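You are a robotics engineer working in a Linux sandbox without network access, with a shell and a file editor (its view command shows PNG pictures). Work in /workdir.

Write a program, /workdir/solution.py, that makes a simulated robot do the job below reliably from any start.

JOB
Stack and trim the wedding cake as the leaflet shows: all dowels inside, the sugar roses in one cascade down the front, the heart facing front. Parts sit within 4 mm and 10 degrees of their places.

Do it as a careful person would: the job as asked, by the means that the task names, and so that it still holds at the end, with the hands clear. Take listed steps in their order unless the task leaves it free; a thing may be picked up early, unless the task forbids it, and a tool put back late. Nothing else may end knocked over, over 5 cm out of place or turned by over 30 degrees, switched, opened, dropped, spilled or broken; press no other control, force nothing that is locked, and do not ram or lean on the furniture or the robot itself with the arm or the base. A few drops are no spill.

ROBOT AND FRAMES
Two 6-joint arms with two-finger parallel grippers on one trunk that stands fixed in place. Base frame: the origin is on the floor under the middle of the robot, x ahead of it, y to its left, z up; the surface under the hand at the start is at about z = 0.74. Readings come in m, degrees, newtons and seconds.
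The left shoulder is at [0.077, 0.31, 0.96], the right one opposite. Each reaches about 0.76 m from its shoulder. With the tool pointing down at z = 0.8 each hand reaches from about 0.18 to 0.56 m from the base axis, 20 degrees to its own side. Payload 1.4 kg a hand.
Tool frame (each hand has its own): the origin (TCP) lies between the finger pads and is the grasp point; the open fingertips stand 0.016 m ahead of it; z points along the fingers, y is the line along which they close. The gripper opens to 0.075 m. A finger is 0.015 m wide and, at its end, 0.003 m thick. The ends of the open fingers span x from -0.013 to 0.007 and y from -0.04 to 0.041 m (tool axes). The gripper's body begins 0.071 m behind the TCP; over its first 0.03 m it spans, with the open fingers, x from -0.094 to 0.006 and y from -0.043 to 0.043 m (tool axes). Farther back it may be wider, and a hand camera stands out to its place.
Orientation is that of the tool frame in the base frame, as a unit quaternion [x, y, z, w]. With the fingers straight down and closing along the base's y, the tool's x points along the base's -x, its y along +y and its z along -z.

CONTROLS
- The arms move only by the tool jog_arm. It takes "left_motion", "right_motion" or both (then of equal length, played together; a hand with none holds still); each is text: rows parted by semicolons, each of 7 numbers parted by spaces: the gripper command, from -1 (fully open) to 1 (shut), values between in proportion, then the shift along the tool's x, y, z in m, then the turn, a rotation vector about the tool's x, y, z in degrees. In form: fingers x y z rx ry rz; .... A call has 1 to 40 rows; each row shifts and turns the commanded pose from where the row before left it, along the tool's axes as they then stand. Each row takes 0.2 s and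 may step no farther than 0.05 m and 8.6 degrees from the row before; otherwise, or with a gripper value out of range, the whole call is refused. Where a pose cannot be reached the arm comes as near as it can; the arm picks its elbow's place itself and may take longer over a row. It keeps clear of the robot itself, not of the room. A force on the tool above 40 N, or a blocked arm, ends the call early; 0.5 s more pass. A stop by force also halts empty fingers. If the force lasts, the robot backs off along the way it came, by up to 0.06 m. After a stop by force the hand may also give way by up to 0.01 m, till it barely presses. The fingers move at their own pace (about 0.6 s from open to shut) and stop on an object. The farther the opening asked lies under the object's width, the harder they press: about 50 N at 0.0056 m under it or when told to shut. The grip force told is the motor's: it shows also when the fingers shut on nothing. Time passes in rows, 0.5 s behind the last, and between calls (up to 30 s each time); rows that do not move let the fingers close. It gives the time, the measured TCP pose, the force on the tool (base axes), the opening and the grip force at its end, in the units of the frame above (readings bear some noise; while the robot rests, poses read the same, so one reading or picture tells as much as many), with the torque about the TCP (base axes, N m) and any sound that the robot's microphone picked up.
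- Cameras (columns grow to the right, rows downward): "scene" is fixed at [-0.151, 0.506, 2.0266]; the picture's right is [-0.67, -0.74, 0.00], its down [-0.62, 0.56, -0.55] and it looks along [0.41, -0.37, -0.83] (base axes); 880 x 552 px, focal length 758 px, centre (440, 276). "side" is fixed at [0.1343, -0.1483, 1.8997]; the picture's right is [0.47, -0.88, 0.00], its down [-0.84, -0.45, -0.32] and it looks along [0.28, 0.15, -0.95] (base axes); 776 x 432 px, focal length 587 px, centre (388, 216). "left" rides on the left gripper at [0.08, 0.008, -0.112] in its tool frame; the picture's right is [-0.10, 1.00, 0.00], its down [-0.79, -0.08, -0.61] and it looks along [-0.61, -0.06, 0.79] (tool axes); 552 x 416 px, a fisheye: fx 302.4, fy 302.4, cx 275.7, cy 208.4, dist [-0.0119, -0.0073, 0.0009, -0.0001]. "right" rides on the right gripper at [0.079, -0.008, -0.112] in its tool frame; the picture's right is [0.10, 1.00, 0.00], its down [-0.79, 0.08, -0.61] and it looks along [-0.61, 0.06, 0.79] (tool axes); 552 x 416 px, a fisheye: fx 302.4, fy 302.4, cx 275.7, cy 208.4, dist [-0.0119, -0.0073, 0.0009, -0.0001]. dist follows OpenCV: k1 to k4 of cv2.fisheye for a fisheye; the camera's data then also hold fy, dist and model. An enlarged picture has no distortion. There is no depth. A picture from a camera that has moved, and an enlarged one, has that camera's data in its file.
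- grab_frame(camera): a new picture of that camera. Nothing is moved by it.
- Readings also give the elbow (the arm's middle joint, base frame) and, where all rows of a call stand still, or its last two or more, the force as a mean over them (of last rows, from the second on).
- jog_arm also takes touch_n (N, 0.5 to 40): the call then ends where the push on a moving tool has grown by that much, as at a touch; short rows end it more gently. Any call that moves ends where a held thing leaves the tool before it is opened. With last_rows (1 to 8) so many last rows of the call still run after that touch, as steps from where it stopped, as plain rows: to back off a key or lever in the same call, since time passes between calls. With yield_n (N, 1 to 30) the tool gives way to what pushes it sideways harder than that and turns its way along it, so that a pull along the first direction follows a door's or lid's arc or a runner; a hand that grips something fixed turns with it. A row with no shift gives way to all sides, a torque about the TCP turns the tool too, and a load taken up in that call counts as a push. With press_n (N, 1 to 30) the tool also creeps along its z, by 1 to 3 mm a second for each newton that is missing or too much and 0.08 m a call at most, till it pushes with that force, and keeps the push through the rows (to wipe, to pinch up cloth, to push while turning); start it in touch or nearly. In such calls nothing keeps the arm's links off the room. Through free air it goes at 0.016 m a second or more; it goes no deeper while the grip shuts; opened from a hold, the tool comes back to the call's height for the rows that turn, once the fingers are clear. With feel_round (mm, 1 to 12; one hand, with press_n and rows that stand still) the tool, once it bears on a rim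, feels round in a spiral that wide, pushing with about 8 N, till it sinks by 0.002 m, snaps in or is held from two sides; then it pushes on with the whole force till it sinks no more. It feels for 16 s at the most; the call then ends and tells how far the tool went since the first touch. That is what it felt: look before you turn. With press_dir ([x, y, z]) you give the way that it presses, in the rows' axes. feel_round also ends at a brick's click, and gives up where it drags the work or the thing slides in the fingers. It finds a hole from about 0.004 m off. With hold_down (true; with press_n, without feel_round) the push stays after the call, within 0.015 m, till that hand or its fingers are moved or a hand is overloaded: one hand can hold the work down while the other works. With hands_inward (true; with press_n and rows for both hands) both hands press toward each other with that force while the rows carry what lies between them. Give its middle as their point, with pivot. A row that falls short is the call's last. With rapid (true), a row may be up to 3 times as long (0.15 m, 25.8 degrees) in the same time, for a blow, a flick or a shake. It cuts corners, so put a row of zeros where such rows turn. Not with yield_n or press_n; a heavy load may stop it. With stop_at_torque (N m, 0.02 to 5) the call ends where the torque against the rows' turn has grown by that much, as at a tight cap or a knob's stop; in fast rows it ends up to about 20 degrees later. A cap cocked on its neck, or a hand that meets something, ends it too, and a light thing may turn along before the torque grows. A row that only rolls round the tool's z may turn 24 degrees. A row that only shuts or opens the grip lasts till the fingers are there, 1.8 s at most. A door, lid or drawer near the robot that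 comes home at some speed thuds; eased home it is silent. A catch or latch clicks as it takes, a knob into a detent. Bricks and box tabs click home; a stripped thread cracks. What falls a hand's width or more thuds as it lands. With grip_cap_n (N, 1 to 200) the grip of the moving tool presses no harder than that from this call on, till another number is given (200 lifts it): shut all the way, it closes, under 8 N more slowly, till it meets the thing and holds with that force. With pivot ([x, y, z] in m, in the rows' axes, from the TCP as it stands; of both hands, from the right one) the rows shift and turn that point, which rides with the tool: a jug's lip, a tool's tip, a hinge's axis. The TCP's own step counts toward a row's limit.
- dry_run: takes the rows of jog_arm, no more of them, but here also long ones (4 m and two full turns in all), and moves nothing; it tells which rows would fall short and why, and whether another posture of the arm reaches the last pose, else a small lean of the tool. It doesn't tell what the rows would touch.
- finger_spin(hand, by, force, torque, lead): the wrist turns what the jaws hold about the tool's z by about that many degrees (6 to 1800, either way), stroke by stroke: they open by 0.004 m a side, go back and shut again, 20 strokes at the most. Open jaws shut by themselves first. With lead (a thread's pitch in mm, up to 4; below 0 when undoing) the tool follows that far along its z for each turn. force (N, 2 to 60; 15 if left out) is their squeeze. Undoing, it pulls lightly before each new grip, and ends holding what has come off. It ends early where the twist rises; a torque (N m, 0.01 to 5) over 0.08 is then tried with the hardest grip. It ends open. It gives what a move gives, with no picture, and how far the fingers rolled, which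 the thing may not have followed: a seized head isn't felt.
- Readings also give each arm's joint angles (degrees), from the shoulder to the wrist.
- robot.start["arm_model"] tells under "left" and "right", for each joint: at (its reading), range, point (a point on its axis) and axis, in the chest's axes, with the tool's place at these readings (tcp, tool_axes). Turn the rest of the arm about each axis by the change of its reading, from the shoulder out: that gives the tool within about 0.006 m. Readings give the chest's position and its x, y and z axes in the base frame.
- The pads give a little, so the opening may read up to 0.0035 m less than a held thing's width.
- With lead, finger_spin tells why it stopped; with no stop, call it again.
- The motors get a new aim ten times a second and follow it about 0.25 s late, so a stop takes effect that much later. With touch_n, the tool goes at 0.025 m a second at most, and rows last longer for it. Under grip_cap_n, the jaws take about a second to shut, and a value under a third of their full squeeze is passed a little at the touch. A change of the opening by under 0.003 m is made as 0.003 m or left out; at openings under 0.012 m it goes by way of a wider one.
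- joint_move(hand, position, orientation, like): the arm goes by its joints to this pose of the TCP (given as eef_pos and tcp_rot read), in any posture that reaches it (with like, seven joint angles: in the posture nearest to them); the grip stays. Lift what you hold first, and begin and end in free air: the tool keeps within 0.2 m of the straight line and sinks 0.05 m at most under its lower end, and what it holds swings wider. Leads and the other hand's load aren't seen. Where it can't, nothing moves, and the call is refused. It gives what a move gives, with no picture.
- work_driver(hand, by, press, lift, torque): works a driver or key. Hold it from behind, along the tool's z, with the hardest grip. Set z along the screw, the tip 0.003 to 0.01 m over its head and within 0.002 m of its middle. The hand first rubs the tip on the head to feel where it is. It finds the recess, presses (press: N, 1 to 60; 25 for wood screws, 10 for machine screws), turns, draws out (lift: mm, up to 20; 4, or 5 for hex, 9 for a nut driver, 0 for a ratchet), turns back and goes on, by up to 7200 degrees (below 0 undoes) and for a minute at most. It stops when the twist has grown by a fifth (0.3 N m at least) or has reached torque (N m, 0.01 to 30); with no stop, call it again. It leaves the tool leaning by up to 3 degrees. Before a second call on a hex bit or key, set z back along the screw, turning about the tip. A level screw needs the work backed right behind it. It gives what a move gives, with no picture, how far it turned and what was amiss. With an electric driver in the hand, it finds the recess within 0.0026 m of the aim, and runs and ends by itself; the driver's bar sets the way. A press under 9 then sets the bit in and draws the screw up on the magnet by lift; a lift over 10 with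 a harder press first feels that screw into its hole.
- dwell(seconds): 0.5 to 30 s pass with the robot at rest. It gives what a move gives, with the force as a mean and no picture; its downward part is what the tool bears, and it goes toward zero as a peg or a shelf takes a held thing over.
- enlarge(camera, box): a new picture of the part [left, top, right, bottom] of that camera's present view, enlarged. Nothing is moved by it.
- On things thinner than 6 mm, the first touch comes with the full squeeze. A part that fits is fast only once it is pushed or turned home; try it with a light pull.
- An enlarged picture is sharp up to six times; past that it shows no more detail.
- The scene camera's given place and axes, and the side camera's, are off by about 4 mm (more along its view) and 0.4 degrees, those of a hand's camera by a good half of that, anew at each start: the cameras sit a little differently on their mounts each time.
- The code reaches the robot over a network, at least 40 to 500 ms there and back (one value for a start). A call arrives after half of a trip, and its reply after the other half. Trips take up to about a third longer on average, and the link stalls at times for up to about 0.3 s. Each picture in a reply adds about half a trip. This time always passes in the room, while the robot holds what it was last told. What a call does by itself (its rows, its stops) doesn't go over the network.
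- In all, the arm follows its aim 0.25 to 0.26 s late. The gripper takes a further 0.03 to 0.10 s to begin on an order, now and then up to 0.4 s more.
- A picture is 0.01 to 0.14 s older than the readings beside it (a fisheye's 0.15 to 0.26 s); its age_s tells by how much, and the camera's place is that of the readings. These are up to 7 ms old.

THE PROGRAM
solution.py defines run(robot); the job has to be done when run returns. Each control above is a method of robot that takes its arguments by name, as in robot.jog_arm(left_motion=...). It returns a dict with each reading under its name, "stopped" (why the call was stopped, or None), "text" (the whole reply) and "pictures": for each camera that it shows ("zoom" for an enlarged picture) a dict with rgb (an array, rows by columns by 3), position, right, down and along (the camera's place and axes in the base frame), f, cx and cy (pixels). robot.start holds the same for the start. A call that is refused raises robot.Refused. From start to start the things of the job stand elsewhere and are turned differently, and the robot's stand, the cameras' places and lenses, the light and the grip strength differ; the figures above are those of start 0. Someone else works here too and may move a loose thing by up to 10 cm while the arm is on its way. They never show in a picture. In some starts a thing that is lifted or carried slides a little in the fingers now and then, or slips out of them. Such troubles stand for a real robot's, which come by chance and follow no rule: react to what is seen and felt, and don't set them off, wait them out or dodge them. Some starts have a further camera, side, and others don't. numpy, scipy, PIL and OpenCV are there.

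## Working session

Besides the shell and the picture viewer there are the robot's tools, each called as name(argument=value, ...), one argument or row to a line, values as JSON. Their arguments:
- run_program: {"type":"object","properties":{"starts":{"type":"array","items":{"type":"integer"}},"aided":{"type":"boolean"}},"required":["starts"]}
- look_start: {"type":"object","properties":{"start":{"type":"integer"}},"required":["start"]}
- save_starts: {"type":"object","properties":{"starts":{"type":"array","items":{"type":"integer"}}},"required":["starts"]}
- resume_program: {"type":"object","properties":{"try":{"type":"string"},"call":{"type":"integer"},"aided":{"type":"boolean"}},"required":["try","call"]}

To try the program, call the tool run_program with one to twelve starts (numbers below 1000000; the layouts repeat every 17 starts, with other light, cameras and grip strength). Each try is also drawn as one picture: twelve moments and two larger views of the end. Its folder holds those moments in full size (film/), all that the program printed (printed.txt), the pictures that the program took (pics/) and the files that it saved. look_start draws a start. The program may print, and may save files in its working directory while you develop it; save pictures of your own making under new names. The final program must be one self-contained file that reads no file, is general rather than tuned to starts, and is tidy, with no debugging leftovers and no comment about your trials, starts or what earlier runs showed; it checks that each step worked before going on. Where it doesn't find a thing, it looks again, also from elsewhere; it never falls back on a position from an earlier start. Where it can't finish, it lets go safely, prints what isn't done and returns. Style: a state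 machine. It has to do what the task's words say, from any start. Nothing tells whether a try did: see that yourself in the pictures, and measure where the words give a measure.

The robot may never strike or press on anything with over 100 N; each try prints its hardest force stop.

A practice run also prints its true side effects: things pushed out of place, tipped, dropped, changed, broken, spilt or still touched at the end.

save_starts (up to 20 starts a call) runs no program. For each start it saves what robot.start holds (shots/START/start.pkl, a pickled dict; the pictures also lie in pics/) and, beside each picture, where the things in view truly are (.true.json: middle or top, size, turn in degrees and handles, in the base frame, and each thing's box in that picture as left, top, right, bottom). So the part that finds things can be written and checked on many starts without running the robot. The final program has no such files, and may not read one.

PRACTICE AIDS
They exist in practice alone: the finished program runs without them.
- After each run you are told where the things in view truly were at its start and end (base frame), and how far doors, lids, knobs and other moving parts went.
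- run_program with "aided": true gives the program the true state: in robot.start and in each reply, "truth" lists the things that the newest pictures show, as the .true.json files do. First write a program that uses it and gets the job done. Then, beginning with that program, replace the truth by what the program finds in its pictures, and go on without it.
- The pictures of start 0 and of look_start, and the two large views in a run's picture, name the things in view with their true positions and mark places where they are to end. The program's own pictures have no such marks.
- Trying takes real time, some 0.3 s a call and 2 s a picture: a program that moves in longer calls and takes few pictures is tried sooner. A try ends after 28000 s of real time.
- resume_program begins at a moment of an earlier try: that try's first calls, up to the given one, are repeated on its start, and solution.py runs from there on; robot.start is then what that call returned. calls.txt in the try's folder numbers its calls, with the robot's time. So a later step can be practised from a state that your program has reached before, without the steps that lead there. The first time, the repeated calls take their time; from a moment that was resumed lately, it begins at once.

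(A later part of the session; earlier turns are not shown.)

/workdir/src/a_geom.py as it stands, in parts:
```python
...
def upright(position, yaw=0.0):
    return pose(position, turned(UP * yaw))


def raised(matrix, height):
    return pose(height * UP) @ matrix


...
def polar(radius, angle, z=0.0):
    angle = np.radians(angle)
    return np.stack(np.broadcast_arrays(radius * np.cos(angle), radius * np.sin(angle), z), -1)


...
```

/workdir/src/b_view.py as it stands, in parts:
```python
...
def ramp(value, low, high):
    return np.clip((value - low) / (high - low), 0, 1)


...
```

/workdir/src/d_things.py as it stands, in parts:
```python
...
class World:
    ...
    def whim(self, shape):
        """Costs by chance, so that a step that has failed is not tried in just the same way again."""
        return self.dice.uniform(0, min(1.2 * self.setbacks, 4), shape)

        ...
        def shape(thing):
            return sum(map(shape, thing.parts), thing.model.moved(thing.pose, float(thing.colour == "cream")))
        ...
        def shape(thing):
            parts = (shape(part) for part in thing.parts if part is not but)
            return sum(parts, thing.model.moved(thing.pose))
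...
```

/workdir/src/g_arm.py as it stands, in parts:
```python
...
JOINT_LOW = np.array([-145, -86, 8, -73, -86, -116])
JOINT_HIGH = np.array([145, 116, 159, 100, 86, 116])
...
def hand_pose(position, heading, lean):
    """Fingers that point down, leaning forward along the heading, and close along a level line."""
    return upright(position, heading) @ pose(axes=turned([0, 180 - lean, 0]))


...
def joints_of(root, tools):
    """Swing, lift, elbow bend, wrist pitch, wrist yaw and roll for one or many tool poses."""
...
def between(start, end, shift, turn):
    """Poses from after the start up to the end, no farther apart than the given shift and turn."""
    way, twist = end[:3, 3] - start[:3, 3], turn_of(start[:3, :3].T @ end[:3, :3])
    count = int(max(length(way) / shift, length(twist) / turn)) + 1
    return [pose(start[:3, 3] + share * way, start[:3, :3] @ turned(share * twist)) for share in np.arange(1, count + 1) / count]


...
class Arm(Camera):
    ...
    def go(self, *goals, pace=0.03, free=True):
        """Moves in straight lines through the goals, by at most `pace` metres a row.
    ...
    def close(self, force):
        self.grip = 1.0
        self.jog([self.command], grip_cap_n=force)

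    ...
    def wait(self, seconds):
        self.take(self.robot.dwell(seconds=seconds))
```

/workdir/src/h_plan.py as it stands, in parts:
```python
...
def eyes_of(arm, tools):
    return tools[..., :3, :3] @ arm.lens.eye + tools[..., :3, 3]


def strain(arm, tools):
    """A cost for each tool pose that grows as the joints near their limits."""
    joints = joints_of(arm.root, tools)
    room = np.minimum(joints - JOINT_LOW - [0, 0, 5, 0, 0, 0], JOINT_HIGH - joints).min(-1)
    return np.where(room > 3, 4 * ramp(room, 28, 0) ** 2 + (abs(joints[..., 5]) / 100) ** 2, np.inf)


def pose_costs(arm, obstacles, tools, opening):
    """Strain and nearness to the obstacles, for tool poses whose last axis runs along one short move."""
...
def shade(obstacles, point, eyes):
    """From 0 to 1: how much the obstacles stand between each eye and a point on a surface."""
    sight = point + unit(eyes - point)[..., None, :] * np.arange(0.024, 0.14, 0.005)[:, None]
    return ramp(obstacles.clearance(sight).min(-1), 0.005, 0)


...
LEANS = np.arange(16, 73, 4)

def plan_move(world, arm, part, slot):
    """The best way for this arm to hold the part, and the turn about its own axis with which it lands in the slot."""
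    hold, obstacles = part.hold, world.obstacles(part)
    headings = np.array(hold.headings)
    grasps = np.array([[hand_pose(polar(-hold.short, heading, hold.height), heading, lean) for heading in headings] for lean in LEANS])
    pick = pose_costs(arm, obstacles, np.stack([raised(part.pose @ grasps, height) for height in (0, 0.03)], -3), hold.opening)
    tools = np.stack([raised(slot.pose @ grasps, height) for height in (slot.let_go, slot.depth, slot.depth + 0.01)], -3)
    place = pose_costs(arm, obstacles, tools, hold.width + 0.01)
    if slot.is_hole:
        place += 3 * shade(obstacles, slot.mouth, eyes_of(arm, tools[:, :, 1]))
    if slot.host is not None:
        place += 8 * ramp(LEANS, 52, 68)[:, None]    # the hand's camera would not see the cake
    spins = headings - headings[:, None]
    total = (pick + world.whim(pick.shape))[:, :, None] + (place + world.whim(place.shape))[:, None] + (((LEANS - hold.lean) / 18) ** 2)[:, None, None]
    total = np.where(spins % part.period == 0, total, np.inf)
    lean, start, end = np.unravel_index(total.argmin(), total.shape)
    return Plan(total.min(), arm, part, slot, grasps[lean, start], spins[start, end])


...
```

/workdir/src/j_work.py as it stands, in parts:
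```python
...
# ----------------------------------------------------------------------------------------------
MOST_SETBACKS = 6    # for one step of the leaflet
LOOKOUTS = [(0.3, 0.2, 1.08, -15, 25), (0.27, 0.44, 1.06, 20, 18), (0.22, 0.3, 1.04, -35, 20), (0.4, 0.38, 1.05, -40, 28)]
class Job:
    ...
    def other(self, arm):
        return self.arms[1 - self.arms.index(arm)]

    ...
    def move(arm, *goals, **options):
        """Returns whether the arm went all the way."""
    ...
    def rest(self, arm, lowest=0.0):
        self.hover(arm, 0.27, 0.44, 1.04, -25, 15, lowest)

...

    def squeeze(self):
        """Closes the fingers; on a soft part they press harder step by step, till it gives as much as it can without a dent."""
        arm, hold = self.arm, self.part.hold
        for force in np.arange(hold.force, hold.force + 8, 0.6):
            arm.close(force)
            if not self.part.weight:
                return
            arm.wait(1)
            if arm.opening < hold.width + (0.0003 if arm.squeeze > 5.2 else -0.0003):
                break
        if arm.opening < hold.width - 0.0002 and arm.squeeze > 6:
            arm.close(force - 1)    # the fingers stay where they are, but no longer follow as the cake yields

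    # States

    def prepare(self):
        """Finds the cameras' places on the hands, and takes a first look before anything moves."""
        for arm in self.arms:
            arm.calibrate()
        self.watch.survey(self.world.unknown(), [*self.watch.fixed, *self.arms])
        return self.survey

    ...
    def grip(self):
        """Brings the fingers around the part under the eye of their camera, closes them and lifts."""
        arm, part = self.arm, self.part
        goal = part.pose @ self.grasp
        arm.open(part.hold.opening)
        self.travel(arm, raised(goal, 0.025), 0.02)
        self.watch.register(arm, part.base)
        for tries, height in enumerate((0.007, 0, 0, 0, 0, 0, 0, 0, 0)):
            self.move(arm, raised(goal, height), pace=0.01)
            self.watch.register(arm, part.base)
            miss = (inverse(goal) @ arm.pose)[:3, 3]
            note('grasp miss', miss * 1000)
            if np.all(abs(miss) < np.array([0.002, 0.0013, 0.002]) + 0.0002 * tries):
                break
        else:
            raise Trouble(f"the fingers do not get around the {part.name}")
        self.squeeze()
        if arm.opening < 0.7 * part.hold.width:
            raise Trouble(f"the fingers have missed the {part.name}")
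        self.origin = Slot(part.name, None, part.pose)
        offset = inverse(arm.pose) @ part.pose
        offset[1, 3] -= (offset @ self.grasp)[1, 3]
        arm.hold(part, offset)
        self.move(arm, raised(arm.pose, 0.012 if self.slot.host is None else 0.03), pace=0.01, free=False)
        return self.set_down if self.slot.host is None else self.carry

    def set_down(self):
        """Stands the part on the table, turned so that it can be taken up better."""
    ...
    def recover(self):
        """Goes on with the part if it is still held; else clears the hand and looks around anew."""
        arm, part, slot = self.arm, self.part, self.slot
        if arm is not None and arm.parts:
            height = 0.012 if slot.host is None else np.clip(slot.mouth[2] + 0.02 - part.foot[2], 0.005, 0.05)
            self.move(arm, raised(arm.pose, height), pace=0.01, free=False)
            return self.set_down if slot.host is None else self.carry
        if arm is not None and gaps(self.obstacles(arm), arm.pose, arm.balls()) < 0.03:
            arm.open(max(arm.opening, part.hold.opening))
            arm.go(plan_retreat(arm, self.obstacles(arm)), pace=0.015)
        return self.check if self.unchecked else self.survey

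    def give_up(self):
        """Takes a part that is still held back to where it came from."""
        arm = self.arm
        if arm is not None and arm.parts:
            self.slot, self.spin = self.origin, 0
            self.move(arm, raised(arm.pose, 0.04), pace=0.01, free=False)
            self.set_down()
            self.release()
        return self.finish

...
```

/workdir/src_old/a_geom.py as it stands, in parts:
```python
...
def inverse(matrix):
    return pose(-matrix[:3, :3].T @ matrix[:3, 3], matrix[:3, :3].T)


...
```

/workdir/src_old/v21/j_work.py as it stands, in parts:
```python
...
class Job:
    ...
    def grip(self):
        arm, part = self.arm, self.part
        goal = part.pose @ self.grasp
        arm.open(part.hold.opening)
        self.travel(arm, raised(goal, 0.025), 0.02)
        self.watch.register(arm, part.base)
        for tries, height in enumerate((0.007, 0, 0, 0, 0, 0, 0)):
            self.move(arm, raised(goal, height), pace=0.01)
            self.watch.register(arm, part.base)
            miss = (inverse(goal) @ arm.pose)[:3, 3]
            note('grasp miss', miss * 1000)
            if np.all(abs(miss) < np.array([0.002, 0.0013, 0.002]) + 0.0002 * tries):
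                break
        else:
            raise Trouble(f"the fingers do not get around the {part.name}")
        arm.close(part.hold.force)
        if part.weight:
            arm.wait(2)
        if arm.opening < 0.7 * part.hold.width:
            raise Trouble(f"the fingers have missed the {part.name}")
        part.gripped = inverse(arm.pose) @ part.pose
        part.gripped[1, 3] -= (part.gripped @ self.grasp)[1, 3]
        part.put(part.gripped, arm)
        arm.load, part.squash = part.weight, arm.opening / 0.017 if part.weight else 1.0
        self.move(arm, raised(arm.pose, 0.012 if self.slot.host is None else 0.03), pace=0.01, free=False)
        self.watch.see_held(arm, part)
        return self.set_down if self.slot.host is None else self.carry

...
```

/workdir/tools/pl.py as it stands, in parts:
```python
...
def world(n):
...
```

View /workdir/my/m1.png

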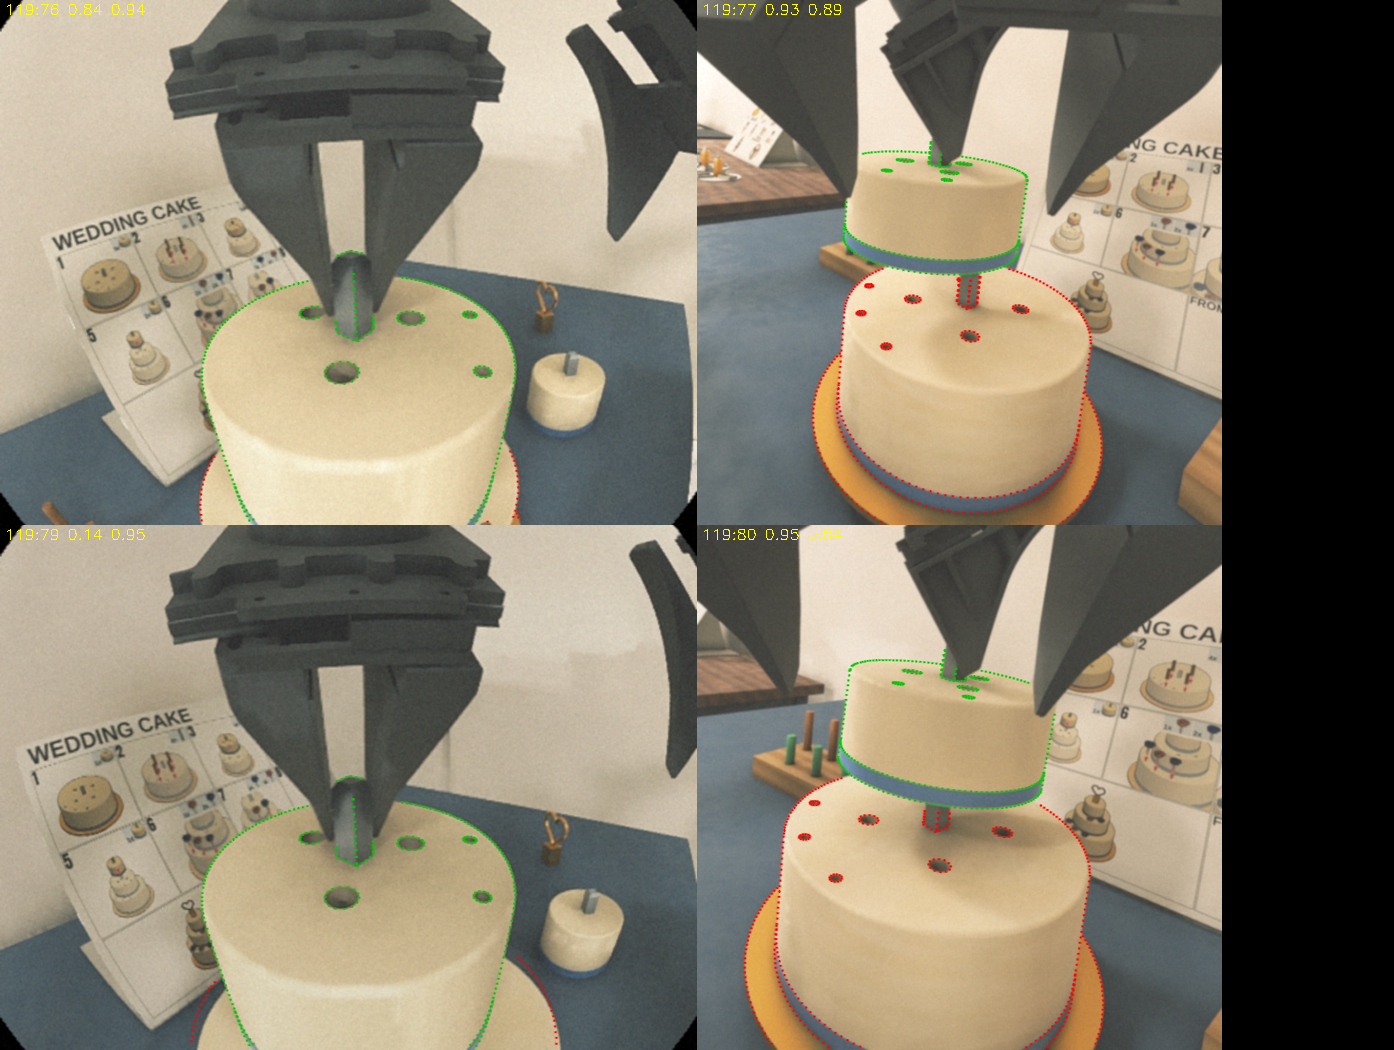

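```bash
cd /workdir && python - <<'EOF'
import sys; sys.path.insert(0,'tools'); from ed import *
sub('src/h_plan.py','''    """A cost for each tool pose that grows as the joints near their limits."""
    joints = joints_of(arm.root, tools)
    room = np.minimum(joints - JOINT_LOW - [0, 0, 5, 0, 0, 0], JOINT_HIGH - joints).min(-1)
''','''    """A cost for each tool pose that grows as the joints near their limits, or the arm its full stretch."""
    joints = joints_of(arm.root, tools)
    room = np.minimum(np.minimum(joints - JOINT_LOW, JOINT_HIGH - joints).min(-1), 1 + joints[..., 2] ** 2 / 130)
''')
between('src/h_plan.py','def plan_move(','    spins = headings - headings','''def placing_costs(world, arm, part, slot, grasps):
    """For each of the tool's poses relative to the part, the cost of setting the part into the slot."""
    obstacles = world.obstacles(part)
    tools = np.stack([raised(slot.pose @ grasps, height) for height in (slot.let_go, slot.depth, slot.depth + 0.01)], -3)
    cost = pose_costs(arm, obstacles, tools, part.hold.width + 0.01)
    if slot.is_hole:
        cost += 3 * shade(obstacles, slot.mouth, eyes_of(arm, tools[..., 1, :, :]))
    return cost + world.whim(cost.shape)


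def plan_spin(world, arm, part, slot, spin):
    """For a part that is already held, the turn about its own axis with which it lands best."""
    spins = spin + np.arange(0, 360, part.period)
    grasps = np.array([upright((0, 0, 0), spin) @ inverse(part.offset) for spin in spins])
    return spins[placing_costs(world, arm, part, slot, grasps).argmin()]


def plan_move(world, arm, part, slot):
    """The best way for this arm to hold the part, and the turn about its own axis with which it lands in the slot."""
    hold, headings = part.hold, np.array(part.hold.headings)
    grasps = np.array([[hand_pose(polar(-hold.short, heading, hold.height), heading, lean) for heading in headings] for lean in LEANS])
    tools = np.stack([raised(part.pose @ grasps, height) for height in (0, 0.03)], -3)
    pick = pose_costs(arm, world.obstacles(part), tools, hold.opening) + world.whim(grasps.shape[:2])
    place = placing_costs(world, arm, part, slot, grasps) + ((LEANS[:, None] - hold.lean) / 18) ** 2
    if slot.host is not None:
        place += 8 * ramp(LEANS, 52, 68)[:, None]    # the hand's camera would not see the cake
''')
between('src/h_plan.py','    total = (pick + world.whim','    lean, start, end =','''    total = np.where(spins % part.period == 0, pick[:, :, None] + place[:, None], np.inf)
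''')
between('src/j_work.py','    def squeeze(self):','    # States','''    def squeeze(self):
        """Presses a tier's peg harder step by step, till it gives as much as it can without a dent."""
        arm, width = self.arm, self.part.hold.width

        def firm():
            return arm.opening < width + (0.0001 if arm.squeeze > 5.2 else -0.0003)

        arm.wait(1)
        for force in np.arange(7.4, 13, 0.5):
            arm.close(force)
            if not firm():
                arm.wait(1)
            if firm():
                break
        arm.close(max(force - 0.5, 7.4))    # the fingers stay where they are, but no longer follow as the cake yields

''')
sub('src/j_work.py','''        self.squeeze()
''','''        arm.close(part.hold.force)
        if part.weight:
            self.squeeze()
''')
sub('src/j_work.py','''            self.move(arm, raised(arm.pose, height), pace=0.01, free=False)
            return self.set_down if slot.host is None else self.carry
''','''            arm.go(raised(arm.pose, height), pace=0.01, free=False)
            if slot.host is not None and part.footprint is not None and self.world.setbacks % 3 == 0:
                self.rest(self.other(arm))
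                self.slot, self.spin = self.origin, 0
            elif slot.host is not None:
                self.spin = plan_spin(self.world, arm, part, slot, self.spin)
            return self.set_down if self.slot.host is None else self.carry
''')
sub('src/j_work.py','''        """Goes on with the part if it is still held; else clears the hand and looks around anew."""''',
'''        """Goes on with a part that is still held, now and then by way of a new grip; else clears the hand and looks around anew."""''')
sub('src/j_work.py','''            self.move(arm, raised(arm.pose, 0.04), pace=0.01, free=False)
            self.set_down()''','''            arm.go(raised(arm.pose, 0.04), pace=0.01, free=False)
            self.rest(self.other(arm))
            self.set_down()''')
sub('src/j_work.py',"MOST_SETBACKS = 6 ","MOST_SETBACKS = 8 ")
EOF
cat tools/pl.py; sed -n '/^def plan_move/,/^def best_move/p' src/h_plan.py
```

```text
exec(open('/workdir/tools/s1.py').read().split("if __name__")[0])
np.set_printoptions(precision=0)
LAST=[0]
def note(*a): LAST[0]=a[1]
class FR:
    def __init__(s,n): s.start=pickle.load(open('/workdir/shots/%d/start.pkl'%n,'rb'))
SV=pickle.load(open('/workdir/my/survey.pkl','rb'))
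CAKE=[(.45,-.1),(.4,.1),(.45,-.1),(.4,-.1),(.45,-.1),(.45,-.1),(.4,-.05),(.4,.05),(.45,-.1),(.45,-.05),(.4,.05),(.45,-.1),(.45,-.1),(.4,-.05),(.45,-.05),(.5,0),(.45,0)]
def world(n):
    W=World(); R=FR(n); tp=true_poses(n); W.large.put(upright([*CAKE[n],0.85]))
    for key in ('medium','small','rack','block','heart'):
        th=getattr(W,key)
        if key in tp: th.put(upright([*tp[key][0][:2],TABLE+th.rise],tp[key][1]))
        else:
            T,q=max((SV[n,c,key] for c in('scene','side')),key=lambda x:x[1])
            if q<0.6:
                r=[t for t in truth(n) if 'rose' in t['name']]; print('block?',q,[(t['name'][:4],t['centre'],t['yaw']) for t in r])
            th.put(upright([*T[:2,3],TABLE+th.rise],yaw_of(T)))
    for r,c in zip(W.roses,'blue pink blue blue pink'.split()): r.name=c+' rose'
    fn='/workdir/my/leaf%d.npy'%n
    if not os.path.exists(fn): np.save(fn,max((find_leaflet(View(R.start['pictures'][c]),W.leaflet,W.large.place) for c in('scene','side')),key=lambda t:t[1])[0])
    W.leaflet.put(np.load(fn)); return W,[Arm(R,'left'),Arm(R,'right')]
if __name__=='__main__':
  for n in map(int,sys.argv[1:]) if len(sys.argv)>1 else range(17):
    W,A=world(n); line='%2d'%n; t0=time.time(); S=W.leaflet_steps()
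    for a in A: a.opening=0.014
    if os.environ.get('RH'):
        for r in W.roses: r.hold=r.hold._replace(height=float(os.environ['RH'].split(',')[0])*MM,short=float(os.environ['RH'].split(',')[1])*MM)
    for slot in S:
      for leg in range(2):
        P=best_move(W,A,W.spare(slot.kind) if leg==0 else [P.part],slot); c=P.cost
        if P.cost>3 and leg==0 and 'dowel' not in slot.kind:
            stops=free_spots(W,P.part) if not slot.is_hole else [[s for s in S[S.index(slot)+1:] if s.kind==slot.kind and s.host is slot.host]]
            P=plan_detour(W,A,P.part,slot,stops,min(P.cost-1.5,20)) or P
        end=P.slot.pose@upright((0,0,0),P.spin)@P.grasp
        if 'dowel' in slot.kind: line+=' %s%.1f'%(P.arm.name[0],P.cost)
        else: line+=' |%s %s%.1f %.0f>%.0f/%.0f'%(slot.kind[0] if P.slot is slot else '(%.0f %s)'%(c,(P.slot.pose[:2,3]-P.part.place[:2])*100),P.arm.name[0],P.cost,heading_and_lean(P.part.pose@P.grasp)[0],*heading_and_lean(end))
        if np.isfinite(P.cost) and P.slot.host is not None:
            T=plan_posts(W,A[1-A.index(P.arm)],P.slot,P.arm,end)[0]; c=LAST[0][0]; B=gripper_balls(.075); H=gripper_balls(.035); dk=pose(polar(-0.05,heading_and_lean(end)[0],0.06))@end; gp=(length(carry(T,B[:,:3])[:,None]-carry(dk,H[:,:3]))-B[:,3:]-H[:,3]).min(); line+=' w%.0f g%.0f l%.0f @%.0f,%.0f'%(c,gp*100,heading_and_lean(T)[1],abs(heading_and_lean(T)[0]-heading_and_lean(end)[0]),100*length((carry(T,A[0].lens.eye)-P.slot.mouth)[:2]))
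        P.part.put(P.slot.seat,P.slot.host)
        if P.slot is slot: P.part.done=True; break
    if os.environ.get('RH'): line=' |'.join(x for x in line.split(' |') if x[0] in 'bp(' and 'w' not in x)
    print(line,'%.0fs'%(time.time()-t0))
def plan_move(world, arm, part, slot):
    """The best way for this arm to hold the part, and the turn about its own axis with which it lands in the slot."""
    hold, headings = part.hold, np.array(part.hold.headings)
    grasps = np.array([[hand_pose(polar(-hold.short, heading, hold.height), heading, lean) for heading in headings] for lean in LEANS])
    tools = np.stack([raised(part.pose @ grasps, height) for height in (0, 0.03)], -3)
    pick = pose_costs(arm, world.obstacles(part), tools, hold.opening) + world.whim(grasps.shape[:2])
    place = placing_costs(world, arm, part, slot, grasps) + ((LEANS[:, None] - hold.lean) / 18) ** 2
    if slot.host is not None:
        place += 8 * ramp(LEANS, 52, 68)[:, None]    # the hand's camera would not see the cake
    spins = headings - headings[:, None]
    total = np.where(spins % part.period == 0, pick[:, :, None] + place[:, None], np.inf)
    lean, start, end = np.unravel_index(total.argmin(), total.shape)
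    return Plan(total.min(), arm, part, slot, grasps[lean, start], spins[start, end])


def best_move(world, arms, parts, slot):
```

```bash
cd /workdir && wc -l src/*.py && cat build.sh && cat src/h_plan.py
```

```text
   82 src/a_geom.py
   78 src/b_view.py
  104 src/c_model.py
  248 src/d_things.py
  112 src/e_fit.py
   77 src/f_find.py
  261 src/g_arm.py
  175 src/h_plan.py
  196 src/i_see.py
  336 src/j_work.py
 1669 total
#!/bin/bash
# build.sh [final] : assemble solution.py
cd /workdir
if [ "$1" = final ]; then cat src/*.py > solution.py; else cat src/*.py $1 tools/dev.py > solution.py; fi
python -c "compile(open('/workdir/solution.py').read(),'s','exec')"
# ----------------------------------------------------------------------------------------------
# Planning: how to hold a part, and which way to go
# ----------------------------------------------------------------------------------------------
def gaps(obstacles, tools, balls, far=0.1):
    """For each tool pose, the least distance of the balls from the obstacles and the table."""
    centres = np.einsum("...ij,nj->...ni", tools[..., :3, :3], balls[:, :3]) + tools[..., None, :3, 3]
    return (np.minimum(obstacles.clearance(centres, far), centres[..., 2] - TABLE) - balls[:, 3]).min(-1)


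def eyes_of(arm, tools):
    return tools[..., :3, :3] @ arm.lens.eye + tools[..., :3, 3]


def strain(arm, tools):
    """A cost for each tool pose that grows as the joints near their limits, or the arm its full stretch."""
    joints = joints_of(arm.root, tools)
    room = np.minimum(np.minimum(joints - JOINT_LOW, JOINT_HIGH - joints).min(-1), 1 + joints[..., 2] ** 2 / 130)
    return np.where(room > 3, 4 * ramp(room, 28, 0) ** 2 + (abs(joints[..., 5]) / 100) ** 2, np.inf)


def pose_costs(arm, obstacles, tools, opening):
    """Strain and nearness to the obstacles, for tool poses whose last axis runs along one short move."""
    cost = strain(arm, tools).max(-1)
    possible = np.isfinite(cost)
    gap = gaps(obstacles, tools[possible], gripper_balls(opening)).min(-1, initial=1)
    cost[possible] += np.where(gap > 0.002, 4 * ramp(gap, 0.016, 0) ** 2, np.inf)
    return cost


def shade(obstacles, point, eyes):
    """From 0 to 1: how much the obstacles stand between each eye and a point on a surface."""
    sight = point + unit(eyes - point)[..., None, :] * np.arange(0.024, 0.14, 0.005)[:, None]
    return ramp(obstacles.clearance(sight).min(-1), 0.005, 0)


Plan = namedtuple("Plan", "cost arm part slot grasp spin")
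LEANS = np.arange(16, 73, 4)


def placing_costs(world, arm, part, slot, grasps):
    """For each of the tool's poses relative to the part, the cost of setting the part into the slot."""
    obstacles = world.obstacles(part)
    tools = np.stack([raised(slot.pose @ grasps, height) for height in (slot.let_go, slot.depth, slot.depth + 0.01)], -3)
    cost = pose_costs(arm, obstacles, tools, part.hold.width + 0.01)
    if slot.is_hole:
        cost += 3 * shade(obstacles, slot.mouth, eyes_of(arm, tools[..., 1, :, :]))
    return cost + world.whim(cost.shape)


def plan_spin(world, arm, part, slot, spin):
    """For a part that is already held, the turn about its own axis with which it lands best."""
    spins = spin + np.arange(0, 360, part.period)
    grasps = np.array([upright((0, 0, 0), spin) @ inverse(part.offset) for spin in spins])
    return spins[placing_costs(world, arm, part, slot, grasps).argmin()]


def plan_move(world, arm, part, slot):
    """The best way for this arm to hold the part, and the turn about its own axis with which it lands in the slot."""
    hold, headings = part.hold, np.array(part.hold.headings)
    grasps = np.array([[hand_pose(polar(-hold.short, heading, hold.height), heading, lean) for heading in headings] for lean in LEANS])
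    tools = np.stack([raised(part.pose @ grasps, height) for height in (0, 0.03)], -3)
    pick = pose_costs(arm, world.obstacles(part), tools, hold.opening) + world.whim(grasps.shape[:2])
    place = placing_costs(world, arm, part, slot, grasps) + ((LEANS[:, None] - hold.lean) / 18) ** 2
    if slot.host is not None:
        place += 8 * ramp(LEANS, 52, 68)[:, None]    # the hand's camera would not see the cake
    spins = headings - headings[:, None]
    total = np.where(spins % part.period == 0, pick[:, :, None] + place[:, None], np.inf)
    lean, start, end = np.unravel_index(total.argmin(), total.shape)
    return Plan(total.min(), arm, part, slot, grasps[lean, start], spins[start, end])


def best_move(world, arms, parts, slot):
    return min((plan_move(world, arm, part, slot) for arm in arms for part in parts), key=lambda plan: plan.cost)


def free_spots(world, part):
    """Upright poses on the table for the part, place by place, beginning where it is."""
    obstacles = world.obstacles(part)
    grid = np.array([(x, y, TABLE + 0.015) for x in np.arange(0.26, 0.69, 0.07) for y in np.arange(-0.42, 0.43, 0.07)])
    grid = grid[obstacles.clearance(grid, 0.2) > length(part.footprint[0][:, :2]).max() + 0.045]
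    for x, y, _ in [part.place, *grid[np.argsort(length(grid - part.place))]]:
        yield [Slot(part.name, None, upright([x, y, TABLE + part.rise], yaw)) for yaw in range(0, part.period, 15)]


def plan_detour(world, arms, part, slot, stops, limit):
    """The first leg of a way by a stop from which the part can be taken up better, or None.

    stops: groups of slots, the most welcome first. The search ends when a way costs less than half the limit.
    """
    home, best = (part.offset, part.carrier), None
    for extra, group in enumerate(stops):
        for stop in group:
            part.put(stop.seat, stop.host)
            onward = best_move(world, arms, [part], slot).cost + 0.12 * extra
            part.put(*home)
            if onward < limit:
                first = best_move(world, arms, [part], stop)
                if onward + first.cost < limit:
                    best, limit = first, onward + first.cost
        if best is not None and limit < 1 + 0.2 * extra:
            break
    return best


def plan_posts(world, arm, slot, holder, tool):
    """Poses, the best first, from which this arm's camera sees the slot from the side while the other hand works there."""
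    options = [(heading, distance, *slant) for heading in ANY_HEADING for distance in (0.24, 0.27, 0.3, 0.33, 0.36, 0.4)
               for slant in ((35, 32), (45, 23), (52, 20))]
    headings, distances, leans, slopes = np.array(options).T
    eyes = slot.mouth + polar(-distances, headings, distances * np.tan(np.radians(slopes)))
    tools = np.array([hand_pose(eye, heading, lean) @ pose(-arm.lens.eye) for eye, heading, lean in zip(eyes, headings, leans)])
    heading, obstacles, balls = heading_and_lean(tool)[0], world.obstacles(), gripper_balls(WIDE_OPEN)
    aside = wrap(heading - headings) * np.sign(arm.root[1])
    cost = strain(arm, tools) + ((aside - 85) / 25) ** 2 + 8 * abs(distances - 0.3) + ((leans - 43) / 12) ** 2 + world.whim(len(tools))
    tools, eyes, cost = (values[cost < 15] for values in (tools, eyes, cost))
    hand = holder.bulk() + holder.bulk(tool) + holder.bulk(pose(polar(-0.05, heading, 0.04)) @ tool)
    cost += 8 * shade(obstacles, slot.mouth + 0.002 * UP, eyes) + 20 * ramp(gaps(obstacles, tools, balls), 0.045, 0.01)
    cost += 8 * ramp(gaps(hand, tools, balls, 0.14), 0.07, 0.0)
    note('post', np.sort(cost)[:4], np.array(heading_and_lean(tools[cost.argmin()])))
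    return tools[np.argsort(cost)[:15]]


def within_reach(arm, tool):
    """The tool pose, drawn in toward the shoulder as far as the arm needs."""
    inward = unit((arm.root - tool[:3, 3]) * [1, 1, 0])
    options = np.array([pose(distance * inward) @ tool for distance in np.arange(0, 0.25, 0.01)])
    return options[np.argmax(joints_of(arm.root, options)[:, 2] > 38)]


def plan_standoff(arm, goal, obstacles, target):
    """A pose near the goal with the target in view, and with room for the error of an arm that has not yet seen where it is."""
    shifts = np.array([polar(aside, heading, up) for aside in (0, 0.02, 0.04, 0.07) for heading in range(0, 360, 45) for up in (0, 0.02, 0.04)])
    tools = np.array([pose(shift) @ goal for shift in shifts])
    off_centre = np.degrees(np.arccos(unit(target - eyes_of(arm, tools)) @ goal[:3, :3] @ arm.lens.axes[2]))
    cost = np.minimum(strain(arm, tools), 20) / 2 + 10 * ramp(gaps(obstacles, tools, arm.balls()), 0.026, 0) + 25 * length(shifts)
    return tools[np.argmin(cost + 6 * ramp(off_centre, 29, 44))]


def plan_retreat(arm, obstacles):
    """A short straight way out from between the things, within the plane of the fingers."""
    heading = heading_and_lean(arm.pose)[0]
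    ways = [(polar(-np.cos(slope), heading, np.sin(slope)), lean) for lean in (0, 10, -10) for slope in np.radians([60, 90, 35, 10])]
    tools = np.array([[pose(0.06 * share * way) @ arm.pose @ pose(axes=turned([0, -share * lean, 0])) for share in (1 / 3, 2 / 3, 1)]
                      for way, lean in ways])
    cost = np.minimum(strain(arm, tools[:, -1]), 20) + 5 * ramp(gaps(obstacles, tools, arm.balls()), 0.02, -0.005).sum(1)
    return tools[np.argmin(cost + [abs(lean) / 10 for _, lean in ways]), -1]


def plan_route(arm, goal, obstacles, lowest=0.0):
    """Via poses that bring the hand and what it holds to the goal with the most room for the least detour."""
    start, balls = arm.pose, arm.balls()
    ends = gaps(obstacles, np.array([start, goal]), balls)
    angles = np.array([heading_and_lean(start), heading_and_lean(goal)])
    routes = [[goal]] if abs(angles[1, 0] - angles[0, 0]) < 90 and not lowest else []
    for height in max(start[2, 3], goal[2, 3], lowest) + np.array([0, 0.03, 0.06, 0.1, 0.14, 0.19, 0.25]):
        for bulge in (0, 0.08):
            vias = []
            for share in np.linspace(0, 1, 5):
                place = start[:3, 3] + share * (goal[:3, 3] - start[:3, 3])
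                place = [place[0] - bulge * (0 < share < 1), place[1], height]
                vias.append(within_reach(arm, hand_pose(place, *(angles[0] + share * (angles[1] - angles[0])))))
            routes.append([*vias, goal])

    def cost(route):
        path = np.array([step for a, b in zip([start, *route], route) for step in between(a, b, 0.015, 5)])
        away = [length(path[:, :3, 3] - end[:3, 3]) for end in (start, goal)]
        wanted = np.minimum(0.04, np.minimum(ends[0] + 0.4 * away[0], ends[1] + 0.4 * away[1]) - 0.002)
        joints = joints_of(arm.root, path)
        beyond = np.maximum(JOINT_LOW + 3 - joints, joints - JOINT_HIGH + 3).clip(0).max()
        lack = (wanted - gaps(obstacles, path, balls)).clip(0).max()
        return 60 * lack + 0.1 * beyond + length(np.diff(path[:, :3, 3], axis=0)).sum()

    return min(routes, key=cost)
```

```bash
cd /workdir && cat src/j_work.py
```

```text
# ----------------------------------------------------------------------------------------------
# The work
# ----------------------------------------------------------------------------------------------
MOST_SETBACKS = 8    # for one step of the leaflet
LOOKOUTS = [(0.3, 0.2, 1.08, -15, 25), (0.27, 0.44, 1.06, 20, 18), (0.22, 0.3, 1.04, -35, 20), (0.4, 0.38, 1.05, -40, 28)]


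class Job:
    """A state machine: each state is a method that does one step, checks it and returns the next state."""

    def __init__(self, robot):
        self.robot, self.world = robot, World()
        self.arms = [Arm(robot, "left"), Arm(robot, "right")]
        fixed = [Camera(robot, name) for name in ("scene", "side") if name in robot.start["pictures"]]
        self.watch = Watch(self.world, fixed, self.arms)
        self.todo, self.missing = self.world.leaflet_steps(), []
        self.arm = self.part = self.slot = self.grasp = self.spin = self.origin = None
        self.entries, self.unchecked = 0, False

    def run(self, state):
        while state is not None:
            try:
                state = state()
            except (Trouble, self.robot.Refused) as trouble:
                print(f"In step '{state.__name__}': {trouble}.")
                self.world.setbacks += 1
                over = self.world.setbacks - MOST_SETBACKS
                state = self.recover if over <= 0 else self.give_up if over <= 2 else self.report

    # Moves

    def other(self, arm):
        return self.arms[1 - self.arms.index(arm)]

    def obstacles(self, arm):
        other = self.other(arm)
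        return sum((part.placed() for part in other.parts), self.world.obstacles() + other.bulk())

    @staticmethod
    def move(arm, *goals, **options):
        """Returns whether the arm went all the way."""
        joints = joints_of(arm.root, arm.as_read(goals[-1]))
        if np.any((joints < JOINT_LOW - 4) | (joints > JOINT_HIGH + 4)):
            raise Trouble(f"the {arm.name} arm cannot reach so far")
        stopped = arm.go(*goals, **options) or ""
        for part in arm.parts:
            if arm.opening < 0.5 * part.hold.width:
                arm.release(None)
                raise Trouble(f"the {part.name} has slipped out of the fingers")
        if "force" in stopped or "block" in stopped:
            raise Trouble(f"the {arm.name} arm has met something")
        return not stopped

    def travel(self, arm, goal, pace=0.035, lowest=0.0):
        pace = min(pace, 0.02) if arm.load else pace
        for _ in range(3):
            if self.move(arm, *plan_route(arm, goal, self.obstacles(arm), lowest), pace=pace):
                return
        raise Trouble(f"the {arm.name} arm does not get there")

    def near(self, arm, goal, target):
        self.travel(arm, plan_standoff(arm, goal, self.obstacles(arm), target))

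    def hover(self, arm, x, y, z, heading, lean, lowest=0.0):
        """Goes to a pose that is given for the left hand, and mirrored for the right."""
        side = np.sign(arm.root[1])
        goal = hand_pose([x, y * side, z], heading * side, lean)
        if length(goal[:3, 3] - arm.pose[:3, 3]) > 0.02 or abs(heading_and_lean(arm.pose)[0] - heading * side) > 10:
            self.travel(arm, goal, lowest=lowest)

    def rest(self, arm, lowest=0.0):
        self.hover(arm, 0.27, 0.44, 1.04, -25, 15, lowest)

    def rest_both(self, lowest=0.0):
        """The hand that is less far out makes way first."""
        for arm in sorted(self.arms, key=lambda arm: length((arm.pose[:3, 3] - arm.root)[:2])):
            self.rest(arm, lowest)

    def post(self, watcher):
        """Brings the free hand to where it sees the slot from the side."""
        watcher.open(WIDE_OPEN)
        for goal in plan_posts(self.world, watcher, self.slot, self.arm, self.tool_over(self.slot.depth)):
            route = plan_route(watcher, goal, self.obstacles(watcher))
            if watcher.can_go(*route):
                self.move(watcher, *route, pace=0.035)
                return
        raise Trouble(f"the {watcher.name} arm has no place to watch from")

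    def tool_over(self, height):
        """The tool pose that holds the part so high over its seat."""
        return raised(self.slot.pose @ upright((0, 0, 0), self.spin), height) @ inverse(self.part.offset)

    def steer(self, height, **options):
        """Brings the part's foot so high over the slot's mouth; a small turn is not worth the play that it stirs up."""
        goal = self.tool_over(self.slot.depth + height)
        if length(turn_of(goal[:3, :3].T @ self.arm.pose[:3, :3])) < 2.2:
            goal = pose(self.slot.mouth + height * UP - self.part.foot) @ self.arm.pose
        self.move(self.arm, goal, **options)

    def miss(self, rough=False):
        """Looks with both hands how far the part's foot is from the slot's mouth."""
        part, slot = self.part, self.slot
        self.watch.see_together(self.arm, self.other(self.arm), part, slot, rough)
        miss = part.foot - slot.mouth
        note('miss', miss * 1000, 'tilt %.1f yaw %.1f' % (tilt_of(part.pose), wrap(yaw_of(part.pose) - yaw_of(slot.pose) - self.spin)))
        return miss

    def squeeze(self):
        """Presses a tier's peg harder step by step, till it gives as much as it can without a dent."""
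        arm, width = self.arm, self.part.hold.width

        def firm():
            return arm.opening < width + (0.0001 if arm.squeeze > 5.2 else -0.0003)

        arm.wait(1)
        for force in np.arange(7.4, 13, 0.5):
            arm.close(force)
            if not firm():
                arm.wait(1)
            if firm():
                break
        arm.close(max(force - 0.5, 7.4))    # the fingers stay where they are, but no longer follow as the cake yields

    # States

    def prepare(self):
        """Finds the cameras' places on the hands, and takes a first look before anything moves."""
        for arm in self.arms:
            arm.calibrate()
        self.watch.survey(self.world.unknown(), [*self.watch.fixed, *self.arms])
        return self.survey

    def survey(self):
        """Looks for the things whose place is not known, if need be from several places."""
        world, watch = self.world, self.watch
        self.rest_both(1.02)
        watch.survey(world.unknown(), [*watch.fixed, *self.arms])
        for lookout, arm in itertools.product(LOOKOUTS, self.arms):
            if world.unknown():
                self.hover(arm, *lookout, lowest=1.06)
                watch.survey(world.unknown(), [arm, *watch.fixed])
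                self.rest(arm, 1.06)
        if world.unknown():
            raise Trouble("not found: " + ", ".join(thing.name for thing in world.unknown()))
        if world.leaflet.offset is None:
            watch.place_leaflet()
        return self.choose

    def choose(self):
        """Picks the part, the arm and the grasp for the leaflet's next step."""
        if not self.todo:
            return self.finish
        world, slot = self.world, self.todo[0]
        plan = best_move(world, self.arms, world.spare(slot.kind), slot)
        if plan.cost > 3 and "dowel" not in slot.kind:
            alike = [later for later in self.todo[1:] if (later.kind, later.host) == (slot.kind, slot.host)]
            stops = [alike] if slot.is_hole else free_spots(world, plan.part)
            plan = plan_detour(world, self.arms, plan.part, slot, stops, min(plan.cost - 1.5, 20)) or plan
        if np.isinf(plan.cost):
            raise Trouble(f"no arm can bring the {slot}")
        cost, self.arm, self.part, self.slot, self.grasp, self.spin = plan
        note('plan', self.slot.kind, self.slot is slot, self.arm.name, '%.1f' % cost, np.array(heading_and_lean(self.part.pose @ self.grasp)), self.spin)
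        return self.approach

    def approach(self):
        """Brings the hand near the part, and looks whether it is still where it was."""
        arm, part = self.arm, self.part
        self.rest(self.other(arm))
        expected = part.pose
        self.near(arm, raised(part.pose @ self.grasp, part.height - part.rise - part.hold.height + 0.045), part.foot)
        self.watch.locate(arm, part.base)
        moved = length(part.place - expected[:3, 3]) > 0.025 or abs(wrap(yaw_of(part.pose) - yaw_of(expected))) > 12
        return self.choose if moved or part.name != self.slot.kind else self.grip

    def grip(self):
        """Brings the fingers around the part under the eye of their camera, closes them and lifts."""
        arm, part = self.arm, self.part
        goal = part.pose @ self.grasp
        arm.open(part.hold.opening)
        self.travel(arm, raised(goal, 0.025), 0.02)
        self.watch.register(arm, part.base)
        for tries, height in enumerate((0.007, 0, 0, 0, 0, 0, 0, 0, 0)):
            self.move(arm, raised(goal, height), pace=0.01)
            self.watch.register(arm, part.base)
            miss = (inverse(goal) @ arm.pose)[:3, 3]
            note('grasp miss', miss * 1000)
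            if np.all(abs(miss) < np.array([0.002, 0.0013, 0.002]) + 0.0002 * tries):
                break
        else:
            raise Trouble(f"the fingers do not get around the {part.name}")
        arm.close(part.hold.force)
        if part.weight:
            self.squeeze()
        if arm.opening < 0.7 * part.hold.width:
            raise Trouble(f"the fingers have missed the {part.name}")
        self.origin = Slot(part.name, None, part.pose)
        offset = inverse(arm.pose) @ part.pose
        offset[1, 3] -= (offset @ self.grasp)[1, 3]
        arm.hold(part, offset)
        self.move(arm, raised(arm.pose, 0.012 if self.slot.host is None else 0.03), pace=0.01, free=False)
        return self.set_down if self.slot.host is None else self.carry

    def set_down(self):
        """Stands the part on the table, turned so that it can be taken up better."""
        arm = self.arm
        if length(self.slot.pose[:3, 3] - self.part.place) > 0.03:
            self.travel(arm, self.tool_over(0.02))
        else:
            turn = heading_and_lean(self.tool_over(0))[0] - heading_and_lean(arm.pose)[0]
            self.move(arm, *[self.part.pose @ upright((0, 0, 0), share * turn) @ inverse(self.part.offset) for share in (1 / 3, 2 / 3)],
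                      self.tool_over(0.012))
        self.move(arm, self.tool_over(0.001), pace=0.005, free=False)
        return self.release

    def carry(self):
        """Brings the part over its slot, and the other hand to where it sees that from the side."""
        arm, watcher, slot = self.arm, self.other(self.arm), self.slot
        self.rest(watcher)
        self.near(arm, self.tool_over(slot.depth + 0.025), slot.mouth)
        self.watch.locate(arm, self.world.large)
        self.post(watcher)
        self.watch.locate(watcher, self.world.large)
        self.miss(rough=True)
        self.travel(arm, self.tool_over(slot.depth + 0.012), 0.015)
        self.miss(rough=True)
        self.entries = 0
        return self.align

    def align(self):
        """Steers till the part's foot is seen just over the mouth."""
        for tries in range(12):
            self.steer(0.004, pace=0.006)
            miss = self.miss()
            if length(miss[:2]) < (0.0008 if self.slot.is_hole else 0.001) + 0.0001 * tries and miss[2] < 0.007:
                return self.enter
        raise Trouble(f"the {self.part.name} does not come to rest over its place")

    def enter(self):
        """Lowers the part a little way, and looks whether it goes in."""
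        way_in = min(0.008, self.slot.depth - self.slot.let_go)
        self.steer(-way_in, pace=0.004, free=False)
        miss = self.miss()
        if self.part.weight and miss[2] < -0.001 + 0.0001 * self.entries and length(miss[:2]) < 0.002:
            return self.release
        if not self.part.weight and miss[2] < -0.5 * way_in and length(miss[:2]) < 0.0025:
            return self.seat
        self.entries += 1
        if self.entries > 4:
            raise Trouble(f"the {self.part.name} does not go in")
        self.steer(0.008, pace=0.006, free=False)
        self.miss()
        return self.align

    def seat(self):
        """Lowers the part till the hole or the peg guides it for good."""
        slot = self.slot
        self.steer(slot.let_go - slot.depth, pace=0.005, free=False)
        if self.part.foot[2] > slot.mouth[2] - 0.65 * (slot.depth - slot.let_go):
            raise Trouble(f"the {self.part.name} sticks")
        return self.release

    def release(self):
        """Opens the fingers, on a tier gently so that it slides down its peg, and draws the hand back."""
        arm, part, slot = self.arm, self.part, self.slot
        if part.weight:
            arm.open(arm.opening + 0.0005)
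        arm.open(max(part.hold.width + 0.009, 0.03) if slot.is_hole else part.hold.opening)
        arm.release(slot.seat @ upright((0, 0, 0), self.spin), slot.host)
        self.unchecked = True
        self.move(arm, plan_retreat(arm, self.obstacles(arm)), pace=0.015)
        return self.check

    def check(self):
        """Looks whether the part has come to rest on its seat. If it stands too high, it is set anew."""
        arm, part, slot = self.arm, self.part, self.slot
        self.unchecked = False
        if slot.host is None:
            self.watch.locate(arm, part)
            return self.choose
        height = self.watch.height_in([self.other(arm), arm, *self.watch.fixed], part, slot)
        self.rest(self.other(arm))
        if height is None:
            self.rest(arm)
            height = self.watch.height_in([*self.watch.fixed, *self.arms], part, slot)
        if height is None and part.footprint is not None:
            part.put(None)
            raise Trouble(f"the {part.name} is not on its place")
        if height is not None and height > 0.003:
            part.put(raised(part.offset, height), slot.host)
            raise Trouble(f"the {part.name} stands {height / MM:.0f} mm too high")
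        if slot is self.todo[0]:
            self.missing += [slot] if height is None else []
            self.todo.pop(0)
            part.done, self.world.setbacks = True, 0
        return self.choose

    def recover(self):
        """Goes on with a part that is still held, now and then by way of a new grip; else clears the hand and looks around anew."""
        arm, part, slot = self.arm, self.part, self.slot
        if arm is not None and arm.parts:
            height = 0.012 if slot.host is None else np.clip(slot.mouth[2] + 0.02 - part.foot[2], 0.005, 0.05)
            arm.go(raised(arm.pose, height), pace=0.01, free=False)
            if slot.host is not None and part.footprint is not None and self.world.setbacks % 3 == 0:
                self.rest(self.other(arm))
                self.slot, self.spin = self.origin, 0
            elif slot.host is not None:
                self.spin = plan_spin(self.world, arm, part, slot, self.spin)
            return self.set_down if self.slot.host is None else self.carry
        if arm is not None and gaps(self.obstacles(arm), arm.pose, arm.balls()) < 0.03:
            arm.open(max(arm.opening, part.hold.opening))
            arm.go(plan_retreat(arm, self.obstacles(arm)), pace=0.015)
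        return self.check if self.unchecked else self.survey

    def give_up(self):
        """Takes a part that is still held back to where it came from."""
        arm = self.arm
        if arm is not None and arm.parts:
            self.slot, self.spin = self.origin, 0
            arm.go(raised(arm.pose, 0.04), pace=0.01, free=False)
            self.rest(self.other(arm))
            self.set_down()
            self.release()
        return self.finish

    def finish(self):
        self.rest_both()
        return self.report

    def report(self):
        left = ", ".join(map(str, self.missing + self.todo))
        print(f"Not done: {left}." if left else "The cake is finished.")


def run(robot):
    job = Job(robot)
    job.run(job.prepare)
```

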